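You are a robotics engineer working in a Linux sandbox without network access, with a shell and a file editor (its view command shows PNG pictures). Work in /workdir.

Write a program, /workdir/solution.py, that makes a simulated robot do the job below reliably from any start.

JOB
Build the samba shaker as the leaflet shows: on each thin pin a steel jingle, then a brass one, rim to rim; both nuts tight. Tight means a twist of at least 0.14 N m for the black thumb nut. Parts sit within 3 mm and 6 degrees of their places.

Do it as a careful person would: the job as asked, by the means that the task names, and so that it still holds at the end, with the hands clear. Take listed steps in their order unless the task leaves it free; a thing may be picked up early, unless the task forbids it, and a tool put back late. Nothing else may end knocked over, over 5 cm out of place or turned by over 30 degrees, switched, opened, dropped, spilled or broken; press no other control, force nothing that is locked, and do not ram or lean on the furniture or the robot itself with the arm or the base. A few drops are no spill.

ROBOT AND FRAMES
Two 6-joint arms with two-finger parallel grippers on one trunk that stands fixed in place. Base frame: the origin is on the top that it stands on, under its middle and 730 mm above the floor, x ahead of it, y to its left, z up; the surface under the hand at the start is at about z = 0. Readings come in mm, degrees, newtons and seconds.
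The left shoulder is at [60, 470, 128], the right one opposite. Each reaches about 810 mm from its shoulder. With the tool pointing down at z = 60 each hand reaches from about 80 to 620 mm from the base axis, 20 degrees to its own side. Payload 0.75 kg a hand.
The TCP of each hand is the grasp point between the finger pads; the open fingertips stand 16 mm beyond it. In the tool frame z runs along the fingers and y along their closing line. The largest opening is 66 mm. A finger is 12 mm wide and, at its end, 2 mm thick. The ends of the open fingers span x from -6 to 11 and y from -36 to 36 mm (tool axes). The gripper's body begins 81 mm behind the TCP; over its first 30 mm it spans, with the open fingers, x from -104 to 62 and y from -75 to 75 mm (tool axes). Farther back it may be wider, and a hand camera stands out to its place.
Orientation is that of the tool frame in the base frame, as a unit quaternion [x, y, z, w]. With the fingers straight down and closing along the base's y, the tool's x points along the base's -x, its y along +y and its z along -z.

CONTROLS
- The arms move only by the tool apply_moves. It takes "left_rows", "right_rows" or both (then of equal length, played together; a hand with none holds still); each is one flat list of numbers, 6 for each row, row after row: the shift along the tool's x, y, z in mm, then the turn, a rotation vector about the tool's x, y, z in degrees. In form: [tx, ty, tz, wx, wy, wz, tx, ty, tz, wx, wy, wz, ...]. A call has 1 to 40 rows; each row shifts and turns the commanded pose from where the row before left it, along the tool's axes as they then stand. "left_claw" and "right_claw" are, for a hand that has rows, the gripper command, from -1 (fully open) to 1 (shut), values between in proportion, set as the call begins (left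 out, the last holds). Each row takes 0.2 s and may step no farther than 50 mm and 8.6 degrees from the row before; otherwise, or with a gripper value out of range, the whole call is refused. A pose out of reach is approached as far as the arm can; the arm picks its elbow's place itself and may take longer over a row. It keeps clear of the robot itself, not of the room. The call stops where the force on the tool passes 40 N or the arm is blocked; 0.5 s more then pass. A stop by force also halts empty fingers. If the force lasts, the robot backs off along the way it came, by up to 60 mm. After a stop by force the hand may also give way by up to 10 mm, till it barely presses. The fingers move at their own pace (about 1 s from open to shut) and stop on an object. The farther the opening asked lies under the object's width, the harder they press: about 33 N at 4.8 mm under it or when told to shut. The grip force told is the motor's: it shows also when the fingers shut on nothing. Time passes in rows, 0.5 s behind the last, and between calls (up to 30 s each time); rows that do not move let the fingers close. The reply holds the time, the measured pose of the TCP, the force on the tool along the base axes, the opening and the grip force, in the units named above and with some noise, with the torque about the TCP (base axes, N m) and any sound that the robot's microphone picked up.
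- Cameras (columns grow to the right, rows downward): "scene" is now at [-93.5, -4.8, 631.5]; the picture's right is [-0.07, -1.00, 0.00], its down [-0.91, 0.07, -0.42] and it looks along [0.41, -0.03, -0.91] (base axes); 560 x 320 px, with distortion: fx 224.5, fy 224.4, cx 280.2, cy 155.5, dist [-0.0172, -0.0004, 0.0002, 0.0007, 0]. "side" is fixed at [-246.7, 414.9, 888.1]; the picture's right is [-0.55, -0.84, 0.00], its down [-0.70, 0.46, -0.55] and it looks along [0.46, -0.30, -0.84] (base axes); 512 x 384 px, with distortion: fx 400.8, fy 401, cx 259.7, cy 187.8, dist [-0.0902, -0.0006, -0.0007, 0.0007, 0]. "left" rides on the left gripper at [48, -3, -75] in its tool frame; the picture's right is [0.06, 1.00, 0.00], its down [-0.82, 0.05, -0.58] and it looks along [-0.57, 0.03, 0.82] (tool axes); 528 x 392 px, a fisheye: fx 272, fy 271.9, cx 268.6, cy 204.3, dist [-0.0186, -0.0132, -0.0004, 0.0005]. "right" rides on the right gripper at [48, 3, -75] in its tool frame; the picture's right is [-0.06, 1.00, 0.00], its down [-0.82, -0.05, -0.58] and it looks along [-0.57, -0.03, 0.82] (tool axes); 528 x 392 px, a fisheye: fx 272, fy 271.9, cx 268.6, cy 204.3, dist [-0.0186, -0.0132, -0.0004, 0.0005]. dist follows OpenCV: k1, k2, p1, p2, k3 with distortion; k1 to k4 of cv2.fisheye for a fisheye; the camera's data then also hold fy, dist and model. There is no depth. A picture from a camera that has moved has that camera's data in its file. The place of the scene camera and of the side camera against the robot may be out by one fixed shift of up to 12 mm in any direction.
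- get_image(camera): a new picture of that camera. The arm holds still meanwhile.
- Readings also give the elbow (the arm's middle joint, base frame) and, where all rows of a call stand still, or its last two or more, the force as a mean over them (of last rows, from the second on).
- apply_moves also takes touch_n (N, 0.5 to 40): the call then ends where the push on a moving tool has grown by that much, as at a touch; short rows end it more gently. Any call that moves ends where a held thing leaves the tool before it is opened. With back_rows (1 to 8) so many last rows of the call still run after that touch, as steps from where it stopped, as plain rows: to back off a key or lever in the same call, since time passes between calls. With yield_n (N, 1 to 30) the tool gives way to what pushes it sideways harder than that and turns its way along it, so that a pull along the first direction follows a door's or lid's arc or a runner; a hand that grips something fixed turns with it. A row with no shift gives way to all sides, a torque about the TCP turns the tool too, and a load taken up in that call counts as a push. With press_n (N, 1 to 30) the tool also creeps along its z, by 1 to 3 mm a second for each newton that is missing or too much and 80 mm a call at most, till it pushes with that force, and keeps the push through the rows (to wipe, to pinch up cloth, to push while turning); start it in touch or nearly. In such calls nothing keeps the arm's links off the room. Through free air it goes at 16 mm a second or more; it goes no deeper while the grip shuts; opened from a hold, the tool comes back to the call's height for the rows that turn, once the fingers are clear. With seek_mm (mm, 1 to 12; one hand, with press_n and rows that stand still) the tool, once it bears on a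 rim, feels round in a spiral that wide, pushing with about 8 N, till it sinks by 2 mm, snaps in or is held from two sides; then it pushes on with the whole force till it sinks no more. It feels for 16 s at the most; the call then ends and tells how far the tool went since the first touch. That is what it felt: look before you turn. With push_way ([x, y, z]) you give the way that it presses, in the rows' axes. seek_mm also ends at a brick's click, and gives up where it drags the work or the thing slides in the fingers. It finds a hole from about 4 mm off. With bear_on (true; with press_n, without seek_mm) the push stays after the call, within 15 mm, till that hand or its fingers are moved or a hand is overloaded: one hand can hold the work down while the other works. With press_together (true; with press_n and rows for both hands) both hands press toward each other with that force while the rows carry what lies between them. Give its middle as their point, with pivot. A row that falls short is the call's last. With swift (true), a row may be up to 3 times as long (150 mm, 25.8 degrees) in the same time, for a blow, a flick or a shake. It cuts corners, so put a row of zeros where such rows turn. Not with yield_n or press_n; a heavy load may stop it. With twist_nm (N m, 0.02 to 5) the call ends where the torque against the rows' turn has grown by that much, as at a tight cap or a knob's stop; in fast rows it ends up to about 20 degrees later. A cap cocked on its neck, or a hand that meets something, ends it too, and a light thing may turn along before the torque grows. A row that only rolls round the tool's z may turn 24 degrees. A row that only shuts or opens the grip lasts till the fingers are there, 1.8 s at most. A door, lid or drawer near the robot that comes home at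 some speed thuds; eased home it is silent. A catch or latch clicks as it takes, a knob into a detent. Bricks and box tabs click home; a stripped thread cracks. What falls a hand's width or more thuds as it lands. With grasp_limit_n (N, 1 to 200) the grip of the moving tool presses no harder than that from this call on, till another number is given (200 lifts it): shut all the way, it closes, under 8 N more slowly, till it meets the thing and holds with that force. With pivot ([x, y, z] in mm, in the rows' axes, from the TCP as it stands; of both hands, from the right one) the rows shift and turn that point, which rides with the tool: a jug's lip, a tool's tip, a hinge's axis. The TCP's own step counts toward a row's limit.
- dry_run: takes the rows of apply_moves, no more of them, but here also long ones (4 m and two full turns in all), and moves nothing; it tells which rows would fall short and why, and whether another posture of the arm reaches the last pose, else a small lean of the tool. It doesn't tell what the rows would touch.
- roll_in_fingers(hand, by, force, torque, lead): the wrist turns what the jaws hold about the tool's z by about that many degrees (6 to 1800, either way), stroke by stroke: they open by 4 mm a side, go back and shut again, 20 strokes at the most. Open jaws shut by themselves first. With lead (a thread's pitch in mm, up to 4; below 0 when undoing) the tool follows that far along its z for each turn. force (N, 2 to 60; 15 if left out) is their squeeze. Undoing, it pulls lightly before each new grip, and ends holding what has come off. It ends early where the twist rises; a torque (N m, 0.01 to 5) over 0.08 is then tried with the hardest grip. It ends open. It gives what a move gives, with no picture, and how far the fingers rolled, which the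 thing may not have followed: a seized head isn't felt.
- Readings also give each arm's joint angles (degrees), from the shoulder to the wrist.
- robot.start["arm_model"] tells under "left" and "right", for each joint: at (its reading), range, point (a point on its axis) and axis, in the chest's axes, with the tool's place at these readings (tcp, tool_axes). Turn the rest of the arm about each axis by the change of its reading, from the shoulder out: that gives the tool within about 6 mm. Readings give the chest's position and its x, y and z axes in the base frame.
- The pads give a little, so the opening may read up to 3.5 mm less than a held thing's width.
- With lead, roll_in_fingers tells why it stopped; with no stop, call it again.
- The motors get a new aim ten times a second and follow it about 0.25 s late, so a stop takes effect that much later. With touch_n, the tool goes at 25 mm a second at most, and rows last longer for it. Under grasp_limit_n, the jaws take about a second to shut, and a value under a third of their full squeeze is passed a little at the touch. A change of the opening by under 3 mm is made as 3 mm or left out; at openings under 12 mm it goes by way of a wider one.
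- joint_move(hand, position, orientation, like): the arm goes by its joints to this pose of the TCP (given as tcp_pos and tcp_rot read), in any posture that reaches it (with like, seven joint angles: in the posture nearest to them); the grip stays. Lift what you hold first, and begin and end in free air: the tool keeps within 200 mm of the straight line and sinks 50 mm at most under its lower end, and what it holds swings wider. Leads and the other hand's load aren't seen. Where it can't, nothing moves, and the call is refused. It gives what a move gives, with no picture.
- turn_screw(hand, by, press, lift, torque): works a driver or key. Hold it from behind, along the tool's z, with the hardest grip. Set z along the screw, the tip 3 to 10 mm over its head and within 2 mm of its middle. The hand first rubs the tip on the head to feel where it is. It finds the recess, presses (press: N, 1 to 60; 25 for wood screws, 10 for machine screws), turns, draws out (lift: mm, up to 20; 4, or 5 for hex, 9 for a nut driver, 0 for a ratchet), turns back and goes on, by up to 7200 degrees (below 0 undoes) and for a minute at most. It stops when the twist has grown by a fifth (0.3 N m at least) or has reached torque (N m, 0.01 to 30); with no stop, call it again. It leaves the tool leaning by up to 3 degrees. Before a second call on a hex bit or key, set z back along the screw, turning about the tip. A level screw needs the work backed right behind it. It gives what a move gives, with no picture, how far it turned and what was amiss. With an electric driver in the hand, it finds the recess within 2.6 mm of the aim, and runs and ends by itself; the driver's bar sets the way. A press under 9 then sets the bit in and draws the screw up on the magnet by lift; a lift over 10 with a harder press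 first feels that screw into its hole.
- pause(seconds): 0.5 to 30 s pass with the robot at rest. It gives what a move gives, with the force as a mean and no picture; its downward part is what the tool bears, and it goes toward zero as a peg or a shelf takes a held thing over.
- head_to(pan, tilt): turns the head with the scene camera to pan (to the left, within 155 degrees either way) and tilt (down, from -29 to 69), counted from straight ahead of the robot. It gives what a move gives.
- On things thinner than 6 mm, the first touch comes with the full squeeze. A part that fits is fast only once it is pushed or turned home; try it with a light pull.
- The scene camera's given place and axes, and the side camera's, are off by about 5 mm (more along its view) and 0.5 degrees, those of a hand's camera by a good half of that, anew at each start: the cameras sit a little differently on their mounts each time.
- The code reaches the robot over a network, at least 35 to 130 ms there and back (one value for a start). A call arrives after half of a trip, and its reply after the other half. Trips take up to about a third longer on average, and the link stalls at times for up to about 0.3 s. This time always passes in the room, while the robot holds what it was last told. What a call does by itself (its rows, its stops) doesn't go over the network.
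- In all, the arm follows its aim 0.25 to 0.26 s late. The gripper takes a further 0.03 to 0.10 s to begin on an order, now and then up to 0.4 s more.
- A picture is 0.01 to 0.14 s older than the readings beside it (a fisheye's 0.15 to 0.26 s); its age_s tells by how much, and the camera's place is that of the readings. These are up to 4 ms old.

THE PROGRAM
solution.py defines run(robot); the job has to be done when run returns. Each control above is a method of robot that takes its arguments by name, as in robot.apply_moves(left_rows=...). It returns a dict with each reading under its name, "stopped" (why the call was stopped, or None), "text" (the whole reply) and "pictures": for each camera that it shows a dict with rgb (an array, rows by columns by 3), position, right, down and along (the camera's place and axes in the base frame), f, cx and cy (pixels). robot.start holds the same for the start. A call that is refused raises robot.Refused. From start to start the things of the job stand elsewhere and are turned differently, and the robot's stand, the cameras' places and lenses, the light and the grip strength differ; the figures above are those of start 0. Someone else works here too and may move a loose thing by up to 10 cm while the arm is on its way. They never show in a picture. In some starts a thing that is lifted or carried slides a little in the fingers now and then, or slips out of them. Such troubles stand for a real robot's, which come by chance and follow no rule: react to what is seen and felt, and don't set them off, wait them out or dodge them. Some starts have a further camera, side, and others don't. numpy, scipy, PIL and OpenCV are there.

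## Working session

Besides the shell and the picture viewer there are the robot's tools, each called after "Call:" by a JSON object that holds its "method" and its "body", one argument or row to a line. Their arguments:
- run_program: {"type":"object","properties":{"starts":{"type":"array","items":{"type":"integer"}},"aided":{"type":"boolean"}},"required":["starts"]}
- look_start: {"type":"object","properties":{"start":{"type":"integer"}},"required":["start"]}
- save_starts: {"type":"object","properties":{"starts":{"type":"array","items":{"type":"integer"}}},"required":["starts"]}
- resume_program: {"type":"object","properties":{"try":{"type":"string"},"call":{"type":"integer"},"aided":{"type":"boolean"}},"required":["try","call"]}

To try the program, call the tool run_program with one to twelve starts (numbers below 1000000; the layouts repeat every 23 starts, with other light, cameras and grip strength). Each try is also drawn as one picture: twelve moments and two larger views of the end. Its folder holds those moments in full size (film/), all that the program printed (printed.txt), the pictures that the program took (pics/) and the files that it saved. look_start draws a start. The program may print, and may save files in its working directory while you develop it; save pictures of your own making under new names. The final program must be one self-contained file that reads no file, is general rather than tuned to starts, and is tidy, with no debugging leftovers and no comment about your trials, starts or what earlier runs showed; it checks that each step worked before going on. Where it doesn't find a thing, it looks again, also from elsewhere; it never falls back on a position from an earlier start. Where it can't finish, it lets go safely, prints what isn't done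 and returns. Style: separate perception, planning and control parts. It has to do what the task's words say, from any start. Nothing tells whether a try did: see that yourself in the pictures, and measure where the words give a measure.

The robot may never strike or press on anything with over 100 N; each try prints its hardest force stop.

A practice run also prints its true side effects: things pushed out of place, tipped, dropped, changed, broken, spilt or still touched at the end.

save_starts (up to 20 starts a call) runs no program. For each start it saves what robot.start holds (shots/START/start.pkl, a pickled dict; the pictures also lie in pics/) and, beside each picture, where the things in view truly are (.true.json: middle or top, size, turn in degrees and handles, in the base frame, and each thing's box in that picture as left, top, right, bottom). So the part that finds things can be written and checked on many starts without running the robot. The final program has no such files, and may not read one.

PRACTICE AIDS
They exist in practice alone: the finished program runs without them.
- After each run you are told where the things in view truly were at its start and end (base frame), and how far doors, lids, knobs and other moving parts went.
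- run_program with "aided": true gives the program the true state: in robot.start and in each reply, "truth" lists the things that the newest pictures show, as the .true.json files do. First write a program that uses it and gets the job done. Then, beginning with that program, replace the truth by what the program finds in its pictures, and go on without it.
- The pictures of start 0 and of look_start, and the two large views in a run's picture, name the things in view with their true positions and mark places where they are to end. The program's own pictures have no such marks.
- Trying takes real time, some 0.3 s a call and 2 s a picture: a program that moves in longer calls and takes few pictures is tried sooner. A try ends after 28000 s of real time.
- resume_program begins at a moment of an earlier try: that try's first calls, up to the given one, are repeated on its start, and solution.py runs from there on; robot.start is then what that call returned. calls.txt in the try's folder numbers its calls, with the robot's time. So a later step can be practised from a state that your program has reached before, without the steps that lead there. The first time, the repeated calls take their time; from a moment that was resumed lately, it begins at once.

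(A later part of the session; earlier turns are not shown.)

```bash
cd /workdir && wc -l src/*.py dev/*.py && cat src/a_geom.py src/b_picture.py
```

```text
    86 src/a_geom.py
   307 src/b_picture.py
   260 src/c_things.py
   299 src/d_world.py
   273 src/e_plan.py
   232 src/f_arm.py
   431 src/g_bench.py
   140 src/h_job.py
     3 dev/P.py
     6 dev/a1.py
    25 dev/a2.py
    19 dev/a3.py
    62 dev/ba.py
    79 dev/ba2.py
    47 dev/ba3.py
    25 dev/collect.py
    20 dev/draw.py
     6 dev/ed.py
    25 dev/fing.py
    39 dev/fing2.py
    35 dev/hand.py
    13 dev/hj.py
   125 dev/hooks.py
    14 dev/ins.py
    30 dev/jdata.py
    19 dev/jn.py
    21 dev/jplot.py
    15 dev/jt.py
    36 dev/kfit.py
    22 dev/kin.py
    18 dev/lead.py
     6 dev/load.py
    20 dev/m.py
     5 dev/mont.py
    11 dev/pk.py
    30 dev/plans.py
    16 dev/plot.py
     4 dev/q1.py
     5 dev/q2.py
    14 dev/q3.py
     5 dev/raw.py
    25 dev/rect.py
    32 dev/replay.py
    16 dev/summ.py
     7 dev/t1.py
     6 dev/t2.py
     9 dev/t3.py
    30 dev/t4.py
    16 dev/t5.py
     9 dev/tc.py
     7 dev/tr.py
    13 dev/tz.py
    72 dev/v0.py
    15 dev/x1.py
    21 dev/x2.py
    26 dev/x3.py
    27 dev/xlib.py
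  3179 total
import itertools

import cv2
import numpy as np
from scipy.spatial.transform import Rotation

# ======================================================================================
# GEOMETRY: poses are 4 x 4 matrices, lengths are in mm
# ======================================================================================

UP = np.array([0.0, 0.0, 1.0])


def pose(position=(0, 0, 0), rotation=np.eye(3)):
    result = np.eye(4)
    result[:3, :3], result[:3, 3] = rotation, position
    return result


def turn(vector):
    """Rotation matrix of a rotation vector in radians."""
    return cv2.Rodrigues(np.asarray(vector, float))[0]


def turn_vector(rotation):
    return Rotation.from_matrix(rotation).as_rotvec()


def flat_pose(x, y, yaw=0.0, z=0.0):
    return pose((x, y, z), turn(UP * yaw))


def yaw_of(frame):
    return float(np.arctan2(frame[1, 0], frame[0, 0]))


def inverse(frame):
    return pose(-frame[:3, :3].T @ frame[:3, 3], frame[:3, :3].T)


def place(frame, points):
    """Points given in a frame, expressed in that frame's parent."""
    return np.asarray(points, float) @ frame[:3, :3].T + frame[:3, 3]


def shifted(frame, shift):
    return pose(frame[:3, 3] + shift, frame[:3, :3])


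def stepped(frame, step):
    """The frame after a shift and a turn (six numbers) in its own axes."""
    return frame @ pose(step[:3], turn(step[3:]))


def step_between(a, b):
    relative = inverse(a) @ b
    return np.r_[relative[:3, 3], turn_vector(relative[:3, :3])]


def unit(vectors):
    vectors = np.asarray(vectors, float)
    return vectors / (np.linalg.norm(vectors, axis=-1, keepdims=True) + 1e-12)


def wrapped(angle, period=2 * np.pi):
    return (angle + period / 2) % period - period / 2


def angle_between(a, b):
    return float(np.degrees(np.arccos(np.clip(unit(a) @ unit(b), -1, 1))))


def turn_onto(a, b):
    """The least rotation that takes one direction to another."""
    return turn(unit(np.cross(a, b)) * np.radians(angle_between(a, b)))


def leaning(bearing, lean):
    """The rotation that tips the upright by an angle toward a bearing and leaves its y axis level."""
    return turn(UP * bearing) @ turn((0, lean, 0))


def nearest_rotation(matrix):
    u, _, vt = np.linalg.svd(matrix)
    return u @ vt


# ======================================================================================
# PERCEPTION: pictures, outlines and model fitting
# ======================================================================================

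LIGHT_GAMMA = 2.2


def ramp(values, low, high):
    return np.clip((values - low) / (high - low), 0, 1)


def sample(image, pixels):
    """Bilinear samples at an (n, m, 2) array of pixel positions."""
    pixels = np.nan_to_num(pixels).astype(np.float32)
    return cv2.remap(image, pixels[..., 0], pixels[..., 1], cv2.INTER_LINEAR,
                     borderMode=cv2.BORDER_REPLICATE)


class Picture:
    """One camera picture: its lens, and how much each pixel looks like each material.

    Colours are judged against the table's; `table` is that colour in a wider view of the same camera."""

    def __init__(self, data, table=None):
        self.rgb = np.asarray(data["rgb"], np.float32)
        self.size = np.array(self.rgb.shape[1::-1])
        self.focal = np.array([data["f"], data.get("fy", data["f"])])
        self.centre = np.array([data["cx"], data["cy"]])
        self.dist = np.asarray(data.get("dist", np.zeros(5)), float)
        self.fisheye = data.get("model") == "fisheye"
        axes = np.array([data["right"], data["down"], data["along"]]).T
        self.told = pose(data["position"], nearest_rotation(axes))
        self.camera = self.told
        self.lit = np.ones(self.rgb.shape[:2], np.float32)
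        if self.fisheye:
            border = (self.rgb.max(2) < 12).astype(np.uint8)
            rows, columns = np.indices(border.shape)
            border[np.hypot(columns - self.centre[0], rows - self.centre[1]) < 0.97 * self.focal[0]] = 0
            self.lit -= cv2.dilate(border, np.ones((13, 13), np.uint8))
        self.free = self.lit.copy()
        self.table = self._table_colour() if table is None else self._colour_like(table)
        self._classify(self.table)

    def _colour_like(self, table):
        colours = self.rgb[::4, ::4].reshape(-1, 3)
        ratios = np.log((colours + 1) / table)
        colours = colours[(np.ptp(ratios, axis=1) < 0.045) & (ratios[:, 1] > -0.6)]
        if len(colours) < 200:
            return table
        return np.median(colours[colours[:, 1] >= np.percentile(colours[:, 1], 35)], 0)

    def _table_colour(self):
        grid = np.stack(np.meshgrid(*(np.arange(0, n, 4) for n in self.size)), -1).reshape(-1, 2)
        spots, colours = self.on_level(grid, 0), self.rgb[grid[:, 1], grid[:, 0]]
        pale = (colours.min(1) > 0.55 * colours.max(1)) & (colours[:, 1] > 60)
        near = pale & (abs(spots[:, 0] - 150) < 330) & (abs(spots[:, 1]) < 560)
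        colours = colours[near if near.sum() > 200 else pale if pale.any() else slice(None)]
        colours = colours[colours[:, 1] >= np.percentile(colours[:, 1], 35)]
        blueness = colours[:, 2] / (colours[:, 1] + 1)
        return np.median(colours[blueness <= np.percentile(blueness, 30) + 0.04], 0)

    def _classify(self, table):
        self.linear = ((self.rgb / table) ** LIGHT_GAMMA).astype(np.float32)
        relative = (cv2.GaussianBlur(self.rgb, (0, 0), 0.7) + 4) / (table + 4)
        red = np.log(relative[..., 0] / relative[..., 1])
        blue = np.log(relative[..., 2] / relative[..., 1])
        light = relative.max(2)
        seen = ramp(light, 0.14, 0.26)
        dark = ramp(light, 0.55, 0.3)
        self.materials = {
            "green": ramp(red, -0.15, -0.4) * ramp(light, 0.1, 0.2),
            "red": ramp(red + blue, 0.15, 0.45) * ramp(red, 0.15, 0.35) * seen,
            "yellow": ramp(blue, -0.38, -0.7) * ramp(red, -0.15, 0) * ramp(red, 0.7, 0.55) * seen,
            "wood": ramp(red, 0.08, 0.2) * ramp(red + blue, 0.35, 0.2) * ramp(red + blue, -0.3, -0.12) * seen,
            "grey": ramp(blue, 0.0, 0.09) * ramp(abs(red), 0.2, 0.12) * ramp(light, 0.3, 0.42),
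            "black": dark * ramp(abs(red), 0.35, 0.22) * ramp(blue, -0.3, -0.12),
            "table": ramp(abs(red), 0.14, 0.08) * ramp(blue, 0.1, 0.05) * ramp(blue, -0.3, -0.2)
            * (1 - dark),
        }
        self.materials = {name: image.astype(np.float32) for name, image in self.materials.items()}

    def project(self, points):
        """Pixels of points that are given in the camera's frame."""
        k = self.dist
        if self.fisheye:
            radius = np.hypot(points[..., 0], points[..., 1]) + 1e-9
            angle = np.arctan2(radius, points[..., 2])
            a = np.minimum(angle, 1.4) ** 2
            bent = angle * (1 + a * (k[0] + a * (k[1] + a * (k[2] + a * k[3]))))
            return points[..., :2] * (bent / radius)[..., None] * self.focal + self.centre
        x, y = (points[..., i] / np.maximum(points[..., 2], 1e-3) for i in (0, 1))
        a = np.minimum(x * x + y * y, 3.0)
        gain = 1 + a * (k[0] + a * (k[1] + a * k[4]))
        bent = np.stack([x * gain + 2 * k[2] * x * y + k[3] * (a + 2 * x * x),
                         y * gain + k[2] * (a + 2 * y * y) + 2 * k[3] * x * y], -1)
        return bent * self.focal + self.centre

    def pixels(self, points):
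        """Pixels of points that are given in the base frame."""
        return self.project(place(inverse(self.camera), points))

    def rays(self, pixels):
        """Directions of sight in the base frame for an (n, 2) array of pixels."""
        flat = ((np.asarray(pixels, float) - self.centre) / self.focal).reshape(-1, 2)
        if self.fisheye:
            k, bent = self.dist, np.linalg.norm(flat, axis=1) + 1e-9
            angle = bent
            for _ in range(6):
                a = np.minimum(angle, 1.4) ** 2
                angle = bent / (1 + a * (k[0] + a * (k[1] + a * (k[2] + a * k[3]))))
            rays = np.c_[flat * (np.sin(angle) / bent)[:, None], np.cos(angle)]
        else:
            flat = cv2.undistortPoints(flat[:, None], np.eye(3), self.dist)[:, 0]
            rays = unit(np.c_[flat, np.ones(len(flat))])
        return rays @ self.camera[:3, :3].T

    def on_level(self, pixels, height):
        """Where the pixels' rays meet a level plane."""
        rays, eye = self.rays(pixels), self.camera[:3, 3]
        return eye + rays * ((height - eye[2]) / np.minimum(rays[:, 2], -1e-3))[:, None]

    def shows(self, pixels):
        """Which pixels lie in the picture and are not hidden."""
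        inside = ((pixels > 4) & (pixels < self.size - 5)).all(-1)
        whole = np.clip(np.nan_to_num(pixels).round().astype(int), 0, self.size - 1)
        return inside & (self.free[whole[..., 1], whole[..., 0]] > 0)

    def region(self, shape, where, margin=0):
        """Mask of the pixels that a shape covers, grown or shrunk by a margin in pixels."""
        mask = np.zeros(self.rgb.shape[:2], np.uint8)
        points, _ = shape.silhouette(where, self.camera, 0.02)
        cv2.fillPoly(mask, [np.clip(self.pixels(points), -3000, 3000).round().astype(np.int32)], 1)
        kernel = cv2.getStructuringElement(cv2.MORPH_ELLIPSE, (2 * abs(margin) + 1,) * 2)
        return (cv2.dilate if margin >= 0 else cv2.erode)(mask, kernel) > 0

    def coverage(self, shapes, where):
        """The share of the visible pixels of some shapes that look like their materials."""
        looks = np.concatenate([self.materials[s.material][self.region(s, where) & (self.free > 0)] for s in shapes])
        return float(looks.mean()) if len(looks) else 0.0

    def backdrop(self, shape, where):
        """The share of the pixels round a shape that look like the bare table."""
        ring = self.region(shape, where, 6) & ~self.region(shape, where, 3) & (self.free > 0)
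        return float(self.materials["table"][ring].mean()) if ring.any() else 0.0

    def hide(self, shape, where, margin=3):
        self.free[self.region(shape, where, margin)] = 0


class Shape:
    """A convex body of one material, with round holes (x, y, z, radius) in its top."""

    def __init__(self, vertices, material, holes=()):
        self.vertices = np.asarray(vertices, float)
        self.material, self.holes = material, holes

    def silhouette(self, where, camera, spacing):
        """Points along the outline, about `spacing` radians apart, and their outward normals."""
        eye, vertices = camera[:3, 3], place(where, self.vertices)
        sights = unit(vertices - eye)
        view = -UP if sights[:, 2].max() < -0.05 else unit(sights.mean(0))
        side = unit(np.cross(view, camera[:3, 0]))
        flat = sights @ np.c_[side, np.cross(view, side)] / np.maximum(sights @ view, 0.02)[:, None]
        ring = cv2.convexHull(flat.astype(np.float32), returnPoints=False)[:, 0]
        start, end = ring, np.roll(ring, -1)
        normals = unit(np.cross(sights[start], sights[end]))
        normals *= np.sign(np.einsum("ij,ij->i", normals, vertices[start] - vertices.mean(0)))[:, None]
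        arcs = np.arccos(np.clip(np.einsum("ij,ij->i", sights[start], sights[end]), -1, 1)) + 1e-9
        ends = np.cumsum(arcs)
        count = int(np.clip(ends[-1] / spacing, 24, 400))
        along = (np.arange(count) + 0.5) / count * ends[-1]
        edge = np.searchsorted(ends, along)
        share = 1 - (ends[edge] - along) / arcs[edge]
        ranges = np.linalg.norm(vertices - eye, axis=1)
        near, far = share * ranges[start][edge], (1 - share) * ranges[end][edge]
        weight = (near / (near + far))[:, None]
        return vertices[start][edge] * (1 - weight) + vertices[end][edge] * weight, normals[edge]

    def blocks(self, where, eye, points):
        """Which points the shape's bounding box hides from an eye."""
        eye, local = place(inverse(where), eye), place(inverse(where), points)
        bounds = np.array([self.vertices.min(0) + 0.5, self.vertices.max(0) - 0.5])
        shares = (bounds[:, None] - eye) / (local - eye + 1e-9)
        return shares.min(0).max(1) < np.minimum(shares.max(0).min(1), 1)

    def edges(self, where, camera, spacing, with_holes):
        """Points on the outline and the holes' rims, with normals that point away from the material."""
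        points, normals = self.silhouette(where, camera, spacing)
        for hole in self.holes if with_holes else ():
            sight = place(where, hole[:3]) - camera[:3, 3]
            if hole[3] * abs(sight @ where[:3, 2]) / (sight @ sight) > 1.1 * spacing:
                rim, outward = circle_edge(where, camera, hole[:3], hole[3], 12)
                points, normals = np.vstack([points, rim]), np.vstack([normals, -outward])
        return points, normals


def circle_edge(where, camera, centre, radius, count):
    """Points on a circle about a body's z axis, with their outward normals as a camera sees them."""
    angles = np.arange(count) * 2 * np.pi / count
    outward = np.c_[np.cos(angles), np.sin(angles), np.zeros(count)] @ where[:3, :3].T
    points = place(where, centre) + radius * outward
    normals = unit(np.cross(np.cross(where[:3, 2], outward), points - camera[:3, 3]))
    return points, normals * np.sign(np.einsum("ij,ij->i", normals, outward))[:, None]


def box(half_length, half_width, height, bevel=0.0):
    corners = []
    for x, y, z in itertools.product((-1, 1), (-1, 1), (0, 1)):
        for cut in (1 - np.eye(3)) * bevel:
            corners.append((x * (half_length - cut[0]), y * (half_width - cut[1]), abs(z * height - cut[2])))
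    return np.array(corners)


def lathe(*profile):
    angles = np.arange(48) * np.pi / 24
    return np.array([(r * np.cos(a), r * np.sin(a), z) for r, z in profile for a in angles])


def edge_terms(picture, points, normals, where):
    """Pixels and pixel normals of edge points, and how a step of the body moves the edges."""
    pixels = picture.pixels(points)
    slopes = np.stack([picture.pixels(points + 0.01 * axis) - pixels for axis in np.eye(3)], -1) / 0.01
    tangents = np.einsum("nij,nj->ni", slopes, np.cross(normals, points - picture.camera[:3, 3]))
    across = unit(np.c_[-tangents[:, 1], tangents[:, 0]])
    gradient = np.einsum("ni,nij->nj", across, slopes)
    sign = np.sign(np.einsum("nj,nj->n", gradient, normals))[:, None]
    gradient = (gradient * sign) @ where[:3, :3]
    return pixels, across * sign, np.c_[gradient, np.cross(place(inverse(where), points), gradient)]


def find_edges(picture, material, pixels, across, reach):
    """How far outward of each pixel the material ends, and whether it clearly does."""
    steps = np.arange(-reach - 3, reach + 3.01, 0.5)
    amount = sample(picture.materials[material], pixels[:, None] + steps[:, None] * across[:, None])
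    total = np.cumsum(np.c_[np.zeros(len(pixels)), amount], 1)
    k = np.arange(6, len(steps) - 6)
    drop = (total[:, k] - total[:, k - 5] - total[:, k + 6] + total[:, k + 1]) / 5
    best = np.argmax(drop - 0.25 * (steps[k] / reach) ** 2, 1)
    found = drop[np.arange(len(best)), best] > 0.4
    offsets, contrast = sharpen_edges(picture, pixels, across, steps[k][best])
    return offsets, found & (contrast > 0.1)


def sharpen_edges(picture, pixels, across, offsets):
    """Moves each offset to where the colour is halfway between the edge's two sides."""
    window = np.arange(-2.5, 2.51, 0.5)
    for _ in range(3):
        colours = sample(picture.linear, pixels[:, None] + (offsets[:, None] + window)[..., None] * across[:, None])
        outside = colours[:, -2:].mean(1)
        change = colours[:, :2].mean(1) - outside
        share = np.einsum("nsc,nc->ns", colours - outside[:, None], change) / ((change ** 2).sum(1) + 1e-6)[:, None]
        offsets = offsets + np.clip(np.clip(share[:, 1:-1], -0.1, 1.1).sum(1) * 0.5 - 2.25, -1, 1)
    level = colours.mean(1).sum(1) / 3 + 0.05
    return offsets, np.linalg.norm(change, axis=1) / np.sqrt(level)


class Fit:
    """The pose at which bodies fixed to each other best match their edges in some pictures.

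    All edges may be seen a little too far out or in; that is the seventh unknown."""

    SWELL = 0.3

    def __init__(self, pictures, shapes, guess, spread, reach):
        self.pose, prior = guess, np.linalg.inv(spread)
        for reach in [reach] + [r for r in (60, 40, 28, 19, 13, 9, 6, 4) if r < reach] + [3, 3]:
            slopes, offsets = self._measure(pictures, shapes, reach)
            slopes = np.c_[slopes, np.ones(len(offsets))]
            pull, misses = prior @ step_between(self.pose, guess), offsets
            trust = min(1, 16 / max(len(offsets), 1)) / (0.25 + reach / 12) ** 2
            for softness in (1, 0.5, 0.3, 0.25):
                weights = trust / (1 + (misses / (softness * reach)) ** 2) ** 2
                normal = slopes.T @ (slopes * weights[:, None]) + np.diag([0] * 6 + [self.SWELL ** -2])
                gradient, coupling = slopes.T @ (weights * offsets), normal[:6, 6] / normal[6, 6]
                self.information = normal[:6, :6] - np.outer(coupling, normal[6, :6])
                self.gradient = gradient[:6] - coupling * gradient[6]
                step = np.linalg.solve(self.information + prior, self.gradient + pull)
                misses = offsets - slopes @ np.r_[step, gradient[6] / normal[6, 6] - coupling @ step]
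            self.pose = stepped(self.pose, step)
            self.gradient = self.gradient - self.information @ step
        matched = abs(misses) < 1.2
        self.support = matched.sum() / max(self.shown, 1)
        self.ends_matched = (matched & self._lengthwise(slopes)).sum()

    @staticmethod
    def _lengthwise(slopes):
        return abs(slopes[:, 0]) > 1.5 * abs(slopes[:, 1])

    def _measure(self, pictures, shapes, reach):
        slopes, offsets = [np.zeros((0, 6))], [np.zeros(0)]
        self.shown = self.ends_shown = 0
        for picture, shape in itertools.product(pictures, shapes):
            points, normals = shape.edges(self.pose, picture.camera, 3 / picture.focal[0], reach < 5)
            pixels, across, terms = edge_terms(picture, points, normals, self.pose)
            shown = picture.shows(pixels + 2 * across) & picture.shows(pixels - 2 * across)
            for other in (s for s in shapes if s is not shape):
                shown &= ~other.blocks(self.pose, picture.camera[:3, 3], points)
            if shown.any():
                pixels, across, terms = pixels[shown], across[shown], terms[shown]
                found_at, found = find_edges(picture, shape.material, pixels, across, reach)
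                found &= picture.shows(pixels + (found_at[:, None] + 2) * across)
                slopes.append(terms[found])
                offsets.append(found_at[found])
                self.shown += len(pixels)
                self.ends_shown += self._lengthwise(terms).sum()
        return np.vstack(slopes), np.concatenate(offsets)
```

```bash
cd /workdir && cat src/c_things.py
```

```text
# ======================================================================================
# PERCEPTION: what the things look like, and the estimate of where everything is
# ======================================================================================

THIN_PINS = (-95.0, -40.0, 40.0, 95.0)
STUDS = (-135.0, 135.0)
PIN_TOP, STUD_TOP, BAR_TOP, RAIL_TOP, THREAD_START = 50.0, 63.0, 12.0, 52.0, 57.4
HANDLE_MIDDLE, PITCH = 195.0, 1.0
PEGS = [(x, y) for x in (-39.0, 39.0) for y in (-39.0, 39.0)]
FINGERTIP = 16.2


class Kind:
    """A sort of thing: its size, the shapes that it is known by, and others that only take room.

    It looks the same after a turn by `period`; a pin enters it at the height `mouth`."""

    def __init__(self, name, size, shapes, extras=(), period=0.0, mouth=0.0):
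        self.name, self.shape, self.shapes, self.extras = name, shapes[0], shapes, list(extras)
        self.length, self.width, self.height = size
        self.period, self.mouth = period, mouth
        self.body = np.vstack([shape.vertices for shape in shapes + self.extras] + [lathe((self.width / 3, 0))])


def pin_shape(x, radius, top):
    return Shape(lathe((radius, BAR_TOP), (radius, top)) + (x, 0, 0), "grey")


FRAME = Kind("frame", (310, 36, BAR_TOP),
             [Shape(box(154.8, 18, BAR_TOP, 2), "green")]
             + [Shape(box(40, 14, 19.8, 3.3) + (x, 0, 0), "black") for x in (-HANDLE_MIDDLE, HANDLE_MIDDLE)],
             [pin_shape(x, 2, PIN_TOP) for x in THIN_PINS] + [pin_shape(0, 3, PIN_TOP)]
             + [pin_shape(x, 3, STUD_TOP) for x in STUDS], period=np.pi)
RAIL = Kind("rail", (310, 36, 10),
            [Shape(box(154.9, 17.8, 10, 0.3), "yellow",
                   [(x, 0, 10, 3.7) for x in (0,) + STUDS] + [(x, 0, 10, 3.1) for x in THIN_PINS])], period=np.pi)
BOARD = Kind("peg board", (136, 136, 10), [Shape(box(68, 68, 10, 1.5), "wood")], period=np.pi / 2)
STEEL = Kind("steel jingle", (46, 46, 7), [Shape(lathe((23, 6.9), (23, 7)), "grey", [(0, 0, 0.5, 3)])])
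BRASS = Kind("brass jingle", (46, 46, 7), [Shape(lathe((23, 0), (22, 4), (19, 7)), "yellow", [(0, 0, 6.5, 3)])],
             mouth=6.0)
SPACER = Kind("spacer", (16, 16, 30), [Shape(lathe((8, 0), (8, 30)), "red")])
NUT = Kind("thumb nut", (22, 22, 19), [Shape(lathe((10.5, 8.5), (10.9, 19)), "black")],
           [Shape(lathe((6.3, 0), (6.3, 8.5)), "black")])
LEAFLET = Kind("leaflet", (420, 193, 265),
               [Shape([(x, y, z) for x in (-210, 210) for y, z in ((0, 0), (135, 265), (193, 0))], "grey")],
               period=2 * np.pi)
PEG_LEVELS = {STEEL: 24.0, BRASS: 19.0}
ATTITUDES = [leaning(bearing, np.radians(lean)) for lean, count in ((0, 1), (40, 6), (90, 8), (140, 6), (180, 1))
             for bearing in np.arange(count) * 2 * np.pi / count]


def finger_shapes(opening, whole):
    """The two fingers in the tool frame: their tips, or the room that they take as a whole."""
    corners = [(-1.07, -0.22, FINGERTIP), (8.93, -0.22, FINGERTIP), (8.93, 1.56, FINGERTIP),
               (-8.81, 1.86, -6), (13.2, 1.86, -6), (13.2, 11.7, -6)]
    if whole:
        corners += [(-28, 7, -62), (24, 7, -62), (24, 45, -50), (-28, 60, -62)]
    corners = np.array(corners) + (0, opening / 2, 0)
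    return [Shape(corners * (1, side, 1), "black") for side in (-1, 1)]


class Estimate:
    """Named groups of unknowns with their joint uncertainty (an extended Kalman filter)."""

    def __init__(self):
        self.values, self.covariance = np.zeros(0), np.zeros((0, 0))
        self.slots, self.first_sigmas = {}, {}

    def __getitem__(self, key):
        return self.values[self.slots[key]]

    def reset(self, key, values, sigmas):
        if key not in self.slots:
            self.slots[key] = np.arange(len(sigmas)) + len(self.values)
            self.values = np.pad(self.values, (0, len(sigmas)))
            self.covariance = np.pad(self.covariance, (0, len(sigmas)))
        slots = self.slots[key]
        self.values[slots] = values
        self.covariance[slots] = self.covariance[:, slots] = 0
        self.first_sigmas[key] = sigmas
        self.loosen(key, sigmas)

    def doubt_all(self):
        """Keeps the values as a first guess but forgets how sure they were."""
        for key, sigmas in self.first_sigmas.items():
            self.reset(key, self[key], sigmas)

    def loosen(self, key, sigmas):
        slots = self.slots[key][:len(sigmas)]
        self.covariance[slots, slots] += np.square(sigmas)

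    def fade(self, key, kept, sigmas):
        """Forgets part of what is known about unknowns that wander round zero."""
        slots = self.slots[key]
        self.values[slots] *= kept
        self.covariance[slots] *= kept
        self.covariance[:, slots] *= kept
        self.loosen(key, np.sqrt(1 - kept ** 2) * np.asarray(sigmas))

    def _slopes(self, predict, keys):
        base, slopes = predict(), np.zeros((6, len(self.values)))
        slots = np.concatenate([self.slots[key] for key in keys])
        for slot in slots[self.covariance[slots, slots] > 0]:
            self.values[slot] += 1e-5
            slopes[:, slot] = step_between(base, predict()) / 1e-5
            self.values[slot] -= 1e-5
        return slopes

    def spread(self, predict, keys):
        """Covariance of a pose that is predicted from the unknowns."""
        slopes = self._slopes(predict, keys)
        return slopes @ self.covariance @ slopes.T

    def fuse(self, predict, keys, seen, information, gradient, floor):
        """Takes in that a predicted pose was measured; floor is the least error of that measure."""
        damping = np.eye(6) - information @ np.linalg.inv(information + np.linalg.inv(floor))
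        information, gradient = damping @ information, damping @ gradient
        before = self.values.copy()
        for _ in range(2):
            slopes = self._slopes(predict, keys)
            miss = step_between(seen, predict()) + slopes @ (before - self.values)
            cross = self.covariance @ slopes.T
            gain = cross @ np.linalg.inv(np.eye(6) + information @ slopes @ cross)
            self.values = before + gain @ (gradient - information @ miss)
        self.covariance = self.covariance - gain @ information @ cross.T
        self.covariance = (self.covariance + self.covariance.T) / 2


class Thing:
    """A thing on the table or on another thing. One that has gone astray may lie anyhow."""

    def __init__(self, estimate, kind):
        self.estimate, self.kind = estimate, kind
        self.parent, self.level, self.attitude = None, 0.0, np.eye(3)
        self.known = self.held = self.astray = False

    def put(self, x, y, yaw=0.0, level=0.0, parent=None, sigma=30.0):
        """Notes that it stands upright at a place."""
        self.parent, self.level, self.attitude, self.known = parent, level, np.eye(3), True
        self.estimate.reset(self, (x, y, yaw, 0, 0, 0), (sigma, sigma, sigma / 160 * bool(self.kind.period), 0, 0, 0))

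    def lay(self, where):
        """Notes that it lies in some pose."""
        self.parent, self.level, self.attitude, self.known = None, where[2, 3], where[:3, :3], True
        self.estimate.reset(self, (*where[:2, 3], 0, 0, 0, 0), (2, 2, 0.01 * bool(self.kind.period), 1.5, 0.03, 0.03))

    def lose(self, where):
        """Notes that it has gone astray near some pose."""
        self.lay(where)
        self.known, self.held, self.astray = False, False, True

    @property
    def keys(self):
        return [self] + (self.parent.keys if self.parent else [])

    @property
    def pose(self):
        x, y, yaw, rise, *lean = self.estimate[self]
        own = pose((x, y, self.level + rise), turn(UP * yaw) @ self.attitude @ turn((*lean, 0)))
        return self.parent.pose @ own if self.parent else own

    @property
    def top(self):
        return place(self.pose, self.kind.shape.vertices)[:, 2].max()


class Chain:
    """The kinematics of one arm, as its readings have them and as they truly are."""

    JOINTS = [0, 1, 3, 4, 5, 6]
    WRIST, LEAST_BEND = 200.0, 0.15
    DRIFT = np.r_[0.45, 0.45, 0.45, np.radians([0.1, 0.1, 0.1])]

    def __init__(self, estimate, start, side):
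        model, chest = start["arm_model"][side], np.array(start["chest position"]) * UP
        self.estimate = estimate
        self.rest, self.limits = (np.radians(model[name])[self.JOINTS] for name in ("at", "range"))
        self.limits[4, 0] = self.LEAST_BEND
        self.points = np.array(model["point"])[self.JOINTS] + chest
        self.axes = unit(np.array(model["axis"])[self.JOINTS])
        self.tool = pose(model["tcp"] + chest, nearest_rotation(np.array(model["tool_axes"]).T))
        self.shoulder, self.roll = self.points[1], np.eye(6)[5] * np.sign(self.axes[5] @ self.tool[:3, 2])
        self.keys = [(side, name) for name in ("offsets", "sag", "stand", "drift")]
        sigmas = (np.radians([0.6, 1.5, 1.5, 2.2, 2.2, 4]), np.radians([0.7, 0.7, 0.7, 0.7]),
                  np.r_[3, 3, 3, np.radians([0.5, 0.5, 0])], self.DRIFT)
        for key, sigma in zip(self.keys, sigmas):
            estimate.reset(key, 0, sigma)
        self._seen_at, self._loads = self.rest, (None, None)

    def forward(self, joints):
        frame = np.eye(4)
        for axis, point, angle in zip(self.axes, self.points, joints - self.rest):
            rotation = turn(axis * angle)
            frame = frame @ pose(point - rotation @ point, rotation)
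        return frame @ self.tool

    def jacobian(self, joints):
        """The step of the tool, in its own axes, for a turn of each joint."""
        base = self.forward(joints)
        return np.array([step_between(base, self.forward(joints + 1e-5 * e)) for e in np.eye(6)]).T / 1e-5

    def solve(self, goal, joints, forward=None):
        """Joint angles near the given ones that put the tool at a goal."""
        for _ in range(30):
            miss = step_between((forward or self.forward)(joints), goal)
            change = np.linalg.lstsq(self.jacobian(joints), miss, rcond=None)[0]
            joints = joints + change / max(1, abs(change).max() / 0.3)
            if abs(change).max() < 2e-4:
                break
        return joints

    def reconcile(self, tool, joints):
        """The joint angles that agree best with the tool's reading and with their own coarse ones."""
        weights = np.array([20, 20, 20, 900, 900, 900])
        slopes = np.vstack([self.jacobian(joints) * weights[:, None], 1400 * np.eye(6)])
        misses = np.r_[step_between(self.forward(joints), tool) * weights, np.zeros(6)]
        return joints + np.linalg.lstsq(slopes, misses, rcond=None)[0]

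    def aim_point(self, joints, point, target, heading):
        """Joint angles, with elbow and forearm kept, that put a tool's point at a target and turn it like a pose."""
        joints, used = joints.copy(), [0, 1, 4, 5]
        for _ in range(2):
            tool, jacobian = self.true_tool(joints), self.jacobian(joints)
            spins = tool[:3, :3] @ jacobian[3:]
            slopes = np.vstack([tool[:3, :3] @ jacobian[:3] + np.cross(spins.T, tool[:3, :3] @ point).T, spins[2]])
            miss = np.r_[target - place(tool, point), turn_vector(heading[:3, :3] @ tool[:3, :3].T)[2]]
            joints[used] += np.linalg.solve(slopes[:, used], miss)
        return joints

    def posture(self, tool):
        """The joint angles, elbow up, at which the tool truly has a pose."""
        x, y, _ = place(tool, (0, 0, -self.WRIST)) - self.shoulder
        seed = np.array([self.axes[0, 2] * np.arctan2(y, x), 0.2, 1.5, 0, 1.4, 0])
        return wrapped(self.solve(tool, seed, self.true_tool))

    def attains(self, joints, tool, margin=0.0):
        """Whether joint angles truly give a pose and keep a margin from their limits."""
        inside = (joints > self.limits[:, 0] + margin) & (joints < self.limits[:, 1] - margin)
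        return inside.all() and np.linalg.norm(step_between(self.true_tool(joints), tool)) < 1

    def true_tool(self, joints):
        offsets, sag, stand, drift = (self.estimate[key] for key in self.keys)
        bent = joints + offsets + np.r_[0, sag, 0] * self.load(joints)
        foot = pose(self.shoulder * (1, 1, 0))
        return stepped(stepped(foot, stand) @ inverse(foot) @ self.forward(bent), drift)

    def load(self, joints):
        """How heavily the hand's weight bears on each joint."""
        if self._loads[0] is not joints:
            heights = [place(self.forward(joints + 1e-5 * e), (0, 0, -110))[2] for e in np.eye(7, 6)]
            self._loads = joints, (heights[6] - np.array(heights[:6])) / 1e-5 / 500
        return self._loads[1]

    def arrive(self, joints):
        """Notes that the arm is looked at in a new posture, where its small errors differ."""
        way = np.linalg.norm((joints - self._seen_at) * (1, 1, 1, 1, 1, 0.3))
        self.estimate.fade(self.keys[3], np.exp(-0.05 - way / 0.8), self.DRIFT)
        self._seen_at = joints
```

```bash
cd /workdir && cat src/d_world.py
```

```text
class View:
    """A picture, the camera's pose as the estimate has it, and what rides in front of the camera."""

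    def __init__(self, picture, camera, keys, riders=(), joints=None):
        self.picture, self.camera, self.keys = picture, camera, keys
        self.riders, self.joints, self.found = list(riders), joints, {}

    def aim(self, covers=()):
        """Brings the picture up to date with the estimate and hides what may cover a thing."""
        picture = self.picture
        picture.camera, picture.free = self.camera(), picture.lit.copy()
        for shape, where in self.riders:
            picture.hide(shape, where())
        for thing, shapes in covers:
            where = thing.pose
            for shape in shapes:
                picture.hide(shape, where, 2)
        return picture


class World:
    """The things of the job, and how pictures tell where they are."""

    FIXED_CAMERA = np.r_[8, 8, 9, np.radians([0.5, 0.5, 0.5])]

    def __init__(self):
        self.estimate = Estimate()
        self.leaflet, self.frame, self.rail = (Thing(self.estimate, k) for k in (LEAFLET, FRAME, RAIL))
        self.boards = [Thing(self.estimate, BOARD) for _ in range(2)]
        counts = {STEEL: 4, BRASS: 4, SPACER: 3, NUT: 2}
        self.parts = [self.rail] + [Thing(self.estimate, k) for k, n in counts.items() for _ in range(n)]
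        self.everything = [self.leaflet, self.frame] + self.boards + self.parts

    @property
    def things(self):
        return [t for t in self.everything if t.known and (t.parent is None or t.parent.known)]

    def fixed_view(self, name, data):
        picture = Picture(data)
        if name not in self.estimate.slots:
            self.estimate.reset(name, 0, self.FIXED_CAMERA)
        return View(picture, lambda: stepped(picture.told, self.estimate[name]), [name])

    def _covers(self, thing):
        others = [t for t in self.things if t is not thing and t is not self.leaflet]
        top = thing.top if thing.known else thing.kind.height
        covers = [(t, [t.kind.shape]) for t in others if t.top > top + 1 and t.pose[2, 3] < top + 60]
        if self.frame.known and thing.parent is not self.frame:
            covers.append((self.frame, FRAME.extras))
        return covers

    def measure(self, view, thing):
        """Fits a thing where it is expected: True if it is there, False if not, None if unseen."""
        def predict():
            return inverse(view.camera()) @ thing.pose

        keys, picture = view.keys + thing.keys, view.aim()
        outlines = [shape.silhouette(thing.pose, picture.camera, 0.05)[0] for shape in thing.kind.shapes]
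        if not picture.shows(picture.pixels(np.vstack(outlines))).any():
            return None
        picture = view.aim(self._covers(thing))
        distance = np.linalg.norm(predict()[:3, 3])
        floor = np.diag(np.r_[[0.12 + distance / 1200] * 3, [0.002 if thing.kind.period else 0.05] * 3] ** 2)
        spread = self.estimate.spread(predict, keys) + floor
        doubt = np.sqrt(np.trace(spread[:3, :3]) + spread[5, 5] * (thing.kind.length / 2) ** 2)
        size = picture.focal[0] * max(thing.kind.width, 30) / distance
        reach = np.clip(2.5 * doubt * picture.focal[0] / distance + 3, 5, max(size, 5))
        fit = Fit([picture], thing.kind.shapes, thing.pose, 4 * spread, reach)
        if fit.shown < (24 if thing.kind.period else 12):
            return None
        self.last_fit = fit
        if fit.support < 0.5 or picture.coverage(thing.kind.shapes, fit.pose) < 0.33:
            return False
        if fit.ends_shown >= 6 and fit.ends_matched < 0.35 * fit.ends_shown:
            return False
        seen = inverse(picture.camera) @ fit.pose
        surprise = step_between(predict(), seen)
        if surprise @ np.linalg.solve(spread, surprise) > 20:
            if thing.kind.period and (fit.shown < 70 or fit.support < 0.75):
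                return None
            self.estimate.loosen(thing, abs(surprise[[0, 1, 5]]) + np.hypot(*surprise[:2]) * np.array([1, 1, 0]))
        self.estimate.fuse(predict, keys, seen, fit.information, fit.gradient, floor)
        return True

    def refresh(self, view):
        """Measures the large things that a view shows, which also corrects the camera's pose."""
        marks = [t for t in self.boards + [self.rail, self.frame] if t.known and t.parent is None and not t.astray]
        marks += [t for t in self.things if t.parent is self.frame and t.kind in (SPACER, RAIL)]
        return {thing: self.measure(view, thing) for thing in marks}

    def shows_frame(self, view):
        """Whether a refreshed view has borne out the frame's place."""
        return any(found and self.frame in (thing, thing.parent) for thing, found in view.found.items())

    def sits_well(self, view, part):
        step = self.inspect(view, part)
        return step is not None and np.hypot(*step[:2]) < 3 and abs(step[2]) < 3.5

    def inspect(self, view, part):
        """How a part is seen to sit against its place, as a step; None if it isn't near there."""
        picture = view.aim(self._covers(part))
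        spread = np.diag(np.r_[2.5, 2.5, 2, 0.08, 0.08, 0.02] ** 2)
        fit = Fit([picture], [part.kind.shape], part.pose, spread, 12)
        self.last_fit = fit
        if fit.shown >= 12 and fit.support > 0.5 and picture.coverage(part.kind.shapes, fit.pose) > 0.33:
            return step_between(part.pose, fit.pose)
        return None

    def search(self, view, thing):
        """Looks all over a picture for a thing that stands on the table."""
        before = thing.pose if thing in self.estimate.slots else None
        thing.known = False
        kind, level = (RAIL, self.rail.level) if thing is self.rail.parent else (thing.kind, 0.0)
        for ratio, length, spot in self._patches(view, kind, level):
            if kind.period:
                plausible = 0.7 < length / kind.length < 1.3
            else:
                plausible = view.picture.backdrop(kind.shape, spot) > 0.4
            if plausible and 0.4 < ratio < 1.8:
                yaw = yaw_of(spot)
                if before is not None and kind.period:
                    yaw = yaw_of(before) + wrapped(yaw - yaw_of(before), thing.kind.period)
                thing.put(*spot[:2, 3], yaw)
                if self.measure(view, thing):
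                    return True
                thing.known = False
        return False

    def _unexplained(self, view, kind):
        """How much each pixel has a kind's colour and belongs to no known thing."""
        material = kind.shape.material
        picture = view.aim([(t, [s for s in t.kind.shapes + t.kind.extras if s.material == material or t is self.leaflet])
                            for t in self.things])
        return picture.materials[material] * picture.free

    def _patches(self, view, kind, level=0.0):
        """Unexplained patches of a kind's colour, the best in size first: area against the kind's, length, place."""
        mask, picture, middle = self._unexplained(view, kind) > 0.5, view.picture, level + kind.height / 2
        outlines = [c[:, 0] for c in cv2.findContours(mask.astype(np.uint8), cv2.RETR_EXTERNAL, cv2.CHAIN_APPROX_NONE)[0]]
        outlines = [c for c in outlines if len(c) > 7 and on_table(picture.on_level(c, middle)).all()]
        if kind is FRAME and outlines:
            outlines.append(np.vstack(outlines))
        found = []
        for outline in outlines:
            (x, y), (length, width), angle = cv2.minAreaRect(picture.on_level(outline, middle)[:, :2].astype(np.float32))
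            spot = flat_pose(x, y, np.radians(angle + 90 * (width > length)) * bool(kind.period), level)
            area = cv2.contourArea(cv2.convexHull(outline)) + len(outline) / 2
            found.append((area / max(picture.region(kind.shape, spot).sum(), 1), max(length, width), spot))
        return sorted(found, key=lambda patch: abs(np.log(patch[0])))

    def likely_spots(self, view, part):
        """Where a picture suggests that a stray part lies, the likeliest first."""
        found = [(abs(np.log(ratio)) + np.linalg.norm((spot - part.pose)[:2, 3]) / 150, spot)
                 for ratio, _, spot in self._patches(view, part.kind) if 0.15 < ratio < 2.5]
        return [spot for _, spot in sorted(found, key=lambda entry: entry[0])[:3]]

    def _middle(self, views, kind, spot):
        """The point near a spot at which several views agree on a patch of a kind's colour."""
        places = np.mgrid[-45:46:3, -45:46:3, 3:70:3].reshape(3, -1).T + spot[:3, 3] * (1, 1, 0)
        cloud = 0.6 * (kind.shape.vertices - kind.shape.vertices.mean(0))
        cloud = place(flat_pose(0, 0, yaw_of(spot)), cloud[::max(1, len(cloud) // 12)])
        scores = np.mean([sample(self._unexplained(view, kind), view.picture.pixels(places[:, None] + cloud)).mean(1)
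                          for view in views], 0)
        return places[scores > 0.92 * scores.max()].mean(0) if scores.max() > 0.2 else None

    def identify(self, views, part, spot, room):
        """Finds from several close views how a stray part lies near a spot; tells whether it is there."""
        kind, lost_at = part.kind, part.pose
        middle = self._middle(views, kind, spot)
        if middle is None:
            return False
        attitudes = [turn(UP * yaw_of(spot))] if kind.period else ATTITUDES
        guesses = [pose(middle - attitude @ UP * kind.height / 2, attitude) for attitude in attitudes]
        part.lay(guesses[0])
        pictures = [view.aim(self._covers(part)) for view in views]
        spread = np.diag(np.square((8, 8, 8, 0.3, 0.3, 0.1 if kind.period else 0.001)))

        def merit(fit):
            body = place(fit.pose, kind.body)
            return fit.support - 0.02 * abs(min(room.clearance(body), body[:, 2].min()))

        fits = [Fit(pictures, kind.shapes + kind.extras, guess, spread, 19) for guess in guesses]
        best = max(fits, key=merit)
        self.last_fits = [(merit(f), f) for f in fits]
        if merit(best) < 0.42 or np.mean([p.coverage(kind.shapes, best.pose) for p in pictures]) < 0.33:
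            part.lose(lost_at)
            return False
        where = best.pose
        if kind is SPACER and where[2, 2] < 0:
            where = where @ pose(UP * kind.height, turn((0, np.pi, 0)))
        lean = np.radians(angle_between(where[:3, 2], UP))
        if lean < 0.12 and where[2, 3] < 3:
            part.put(*where[:2, 3], yaw_of(where), sigma=2)
        else:
            part.lay(where if kind.period else pose(where[:3, 3], leaning(np.arctan2(where[1, 2], where[0, 2]), lean)))
        return True

    def find_leaflet(self, view):
        picture = view.aim()
        across = np.linspace(-200, 200, 15)
        inside = [(x, 6, 12) for x in across] + [(x, z / 2, z) for x in (-198, 198) for z in (25, 50, 75)]
        outside = [(x, -12, 0) for x in across] + [(x, z / 2, z) for x in (-222, 222) for z in (0, 10, 20)]
        places = np.mgrid[300:800:8, -330:330:10, 0:1].reshape(3, -1).T
        best = (0.5,)
        for yaw in np.radians(np.arange(-110, -69, 4)):
            points = place(flat_pose(0, 0, yaw), inside + outside) + places[:, None]
            grey = sample(picture.materials["grey"], picture.pixels(points))
            scores = grey[:, :len(inside)].mean(1) - grey[:, len(inside):].mean(1)
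            best = max(best, (scores.max(), *places[scores > scores.max() - 0.02].mean(0)[:2], yaw))
        if len(best) > 1:
            self.leaflet.put(*best[1:])

    def find_jingles(self, view):
        """Notes the jingles that lie on the boards' pegs."""
        picture = view.aim()
        for board in (b for b in self.boards if b.known):
            for (kind, level), peg in itertools.product(PEG_LEVELS.items(), PEGS):
                where = board.pose @ flat_pose(*peg, z=level)
                spare = [t for t in self.parts if t.kind is kind and not (t.known or t.held or t.astray)]
                taken = any(np.linalg.norm(t.pose[:2, 3] - where[:2, 3]) < 20 for t in self.things)
                if spare and not taken and picture.coverage(kind.shapes, where) > 0.5:
                    spare[0].put(*peg, level=level, parent=board, sigma=0.7)

    def survey(self, view):
        """Checks the loose things against an overview and looks for those that are missing."""
        if not self.leaflet.known:
            self.find_leaflet(view)
        self.find_missing(view, check=True)

    def find_missing(self, view, check=False):
        loose = [t for t in self.everything[1:] if t.parent is not self.frame and not t.held and not t.astray]
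        for thing in (t for t in loose if t.kind.period and (check or not t.known)):
            seen = thing.known and self.measure(view, thing)
            before = thing.pose if thing.known and (seen is None or self.rail.astray) else None
            if not seen and not self.search(view, thing) and before is not None:
                thing.put(*before[:2, 3], yaw_of(before), sigma=5)
        small = [t for t in loose if not t.kind.period]
        for thing in (t for t in small if t.known and check):
            thing.known = self.measure(view, thing) is not False
        self.find_jingles(view)
        for thing in (t for t in small if not t.known):
            self.search(view, thing)


def on_table(spots):
    """Which spots lie on the part of the table where things may be."""
    x, y = spots[..., 0], spots[..., 1]
    return (x > -180) & (x < 760) & (abs(y) < 720) & (np.hypot(x, y) > 35) & (np.hypot(x - 60, abs(y) - 470) > 85)


class HandEye:
    """The camera on one hand: its views of the table, of the fingers and of what they hold."""

    MOUNT = np.r_[2.5, 2.5, 2.5, np.radians([0.35, 0.35, 0.35])]

    def __init__(self, estimate, chain, side, reading, data):
        self.estimate, self.chain, self.key = estimate, chain, (side, "mount")
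        first = Picture(data)
        self.told_mount, self.table = inverse(reading) @ first.told, first.table
        estimate.reset(self.key, 0, self.MOUNT)

    def mount(self):
        return stepped(self.told_mount, self.estimate[self.key])

    def view(self, data, joints, opening):
        self.chain.arrive(joints)
        fingers = [(shape, lambda: self.chain.true_tool(joints)) for shape in finger_shapes(opening, True)]
        return View(Picture(data, self.table), lambda: self.chain.true_tool(joints) @ self.mount(),
                    self.chain.keys + [self.key], fingers, joints)

    def measure_fingers(self, view, opening):
        """Learns from the fingertips' outlines where the camera sits on the hand."""
        def predict():
            return inverse(self.mount())

        picture = view.picture
        picture.camera, picture.free = self.mount(), picture.lit.copy()
        floor = np.diag(np.r_[0.25, 0.25, 0.35, [0.004] * 3] ** 2)
        spread = self.estimate.spread(predict, [self.key]) + floor
        fit = Fit([picture], finger_shapes(opening, False), np.eye(4), spread, 20)
        if fit.support > 0.5:
            self.estimate.fuse(predict, [self.key], predict() @ fit.pose, fit.information, fit.gradient, floor)
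        return fit.support > 0.5

    def measure_load(self, view, shape, hold, opening):
        """How a part lies in the tool frame, or None if askew, and whether it has clearly slid from a hold."""
        picture = view.picture
        picture.camera, picture.free = self.mount(), picture.lit.copy()
        for finger in finger_shapes(opening, True):
            picture.hide(finger, np.eye(4), 2)
        near, far = (Fit([picture], [shape], hold, np.diag(np.square(sigmas)), 18)
                     for sigmas in ((1, 0.5, 0.5, 0.01, 0.015, 0.01), (4, 1, 4, 0.04, 0.15, 0.04)))
        self.last_hold = near, far
        before, after = (picture.pixels(place(where, shape.vertices)) for where in (hold, far.pose))
        if far.support > max(0.6, near.support + 0.2) and np.linalg.norm(after - before, axis=1).mean() > 4:
            return far.pose, True
        return near.pose if near.support > 0.6 else hold if near.support > 0.25 else None, False
```

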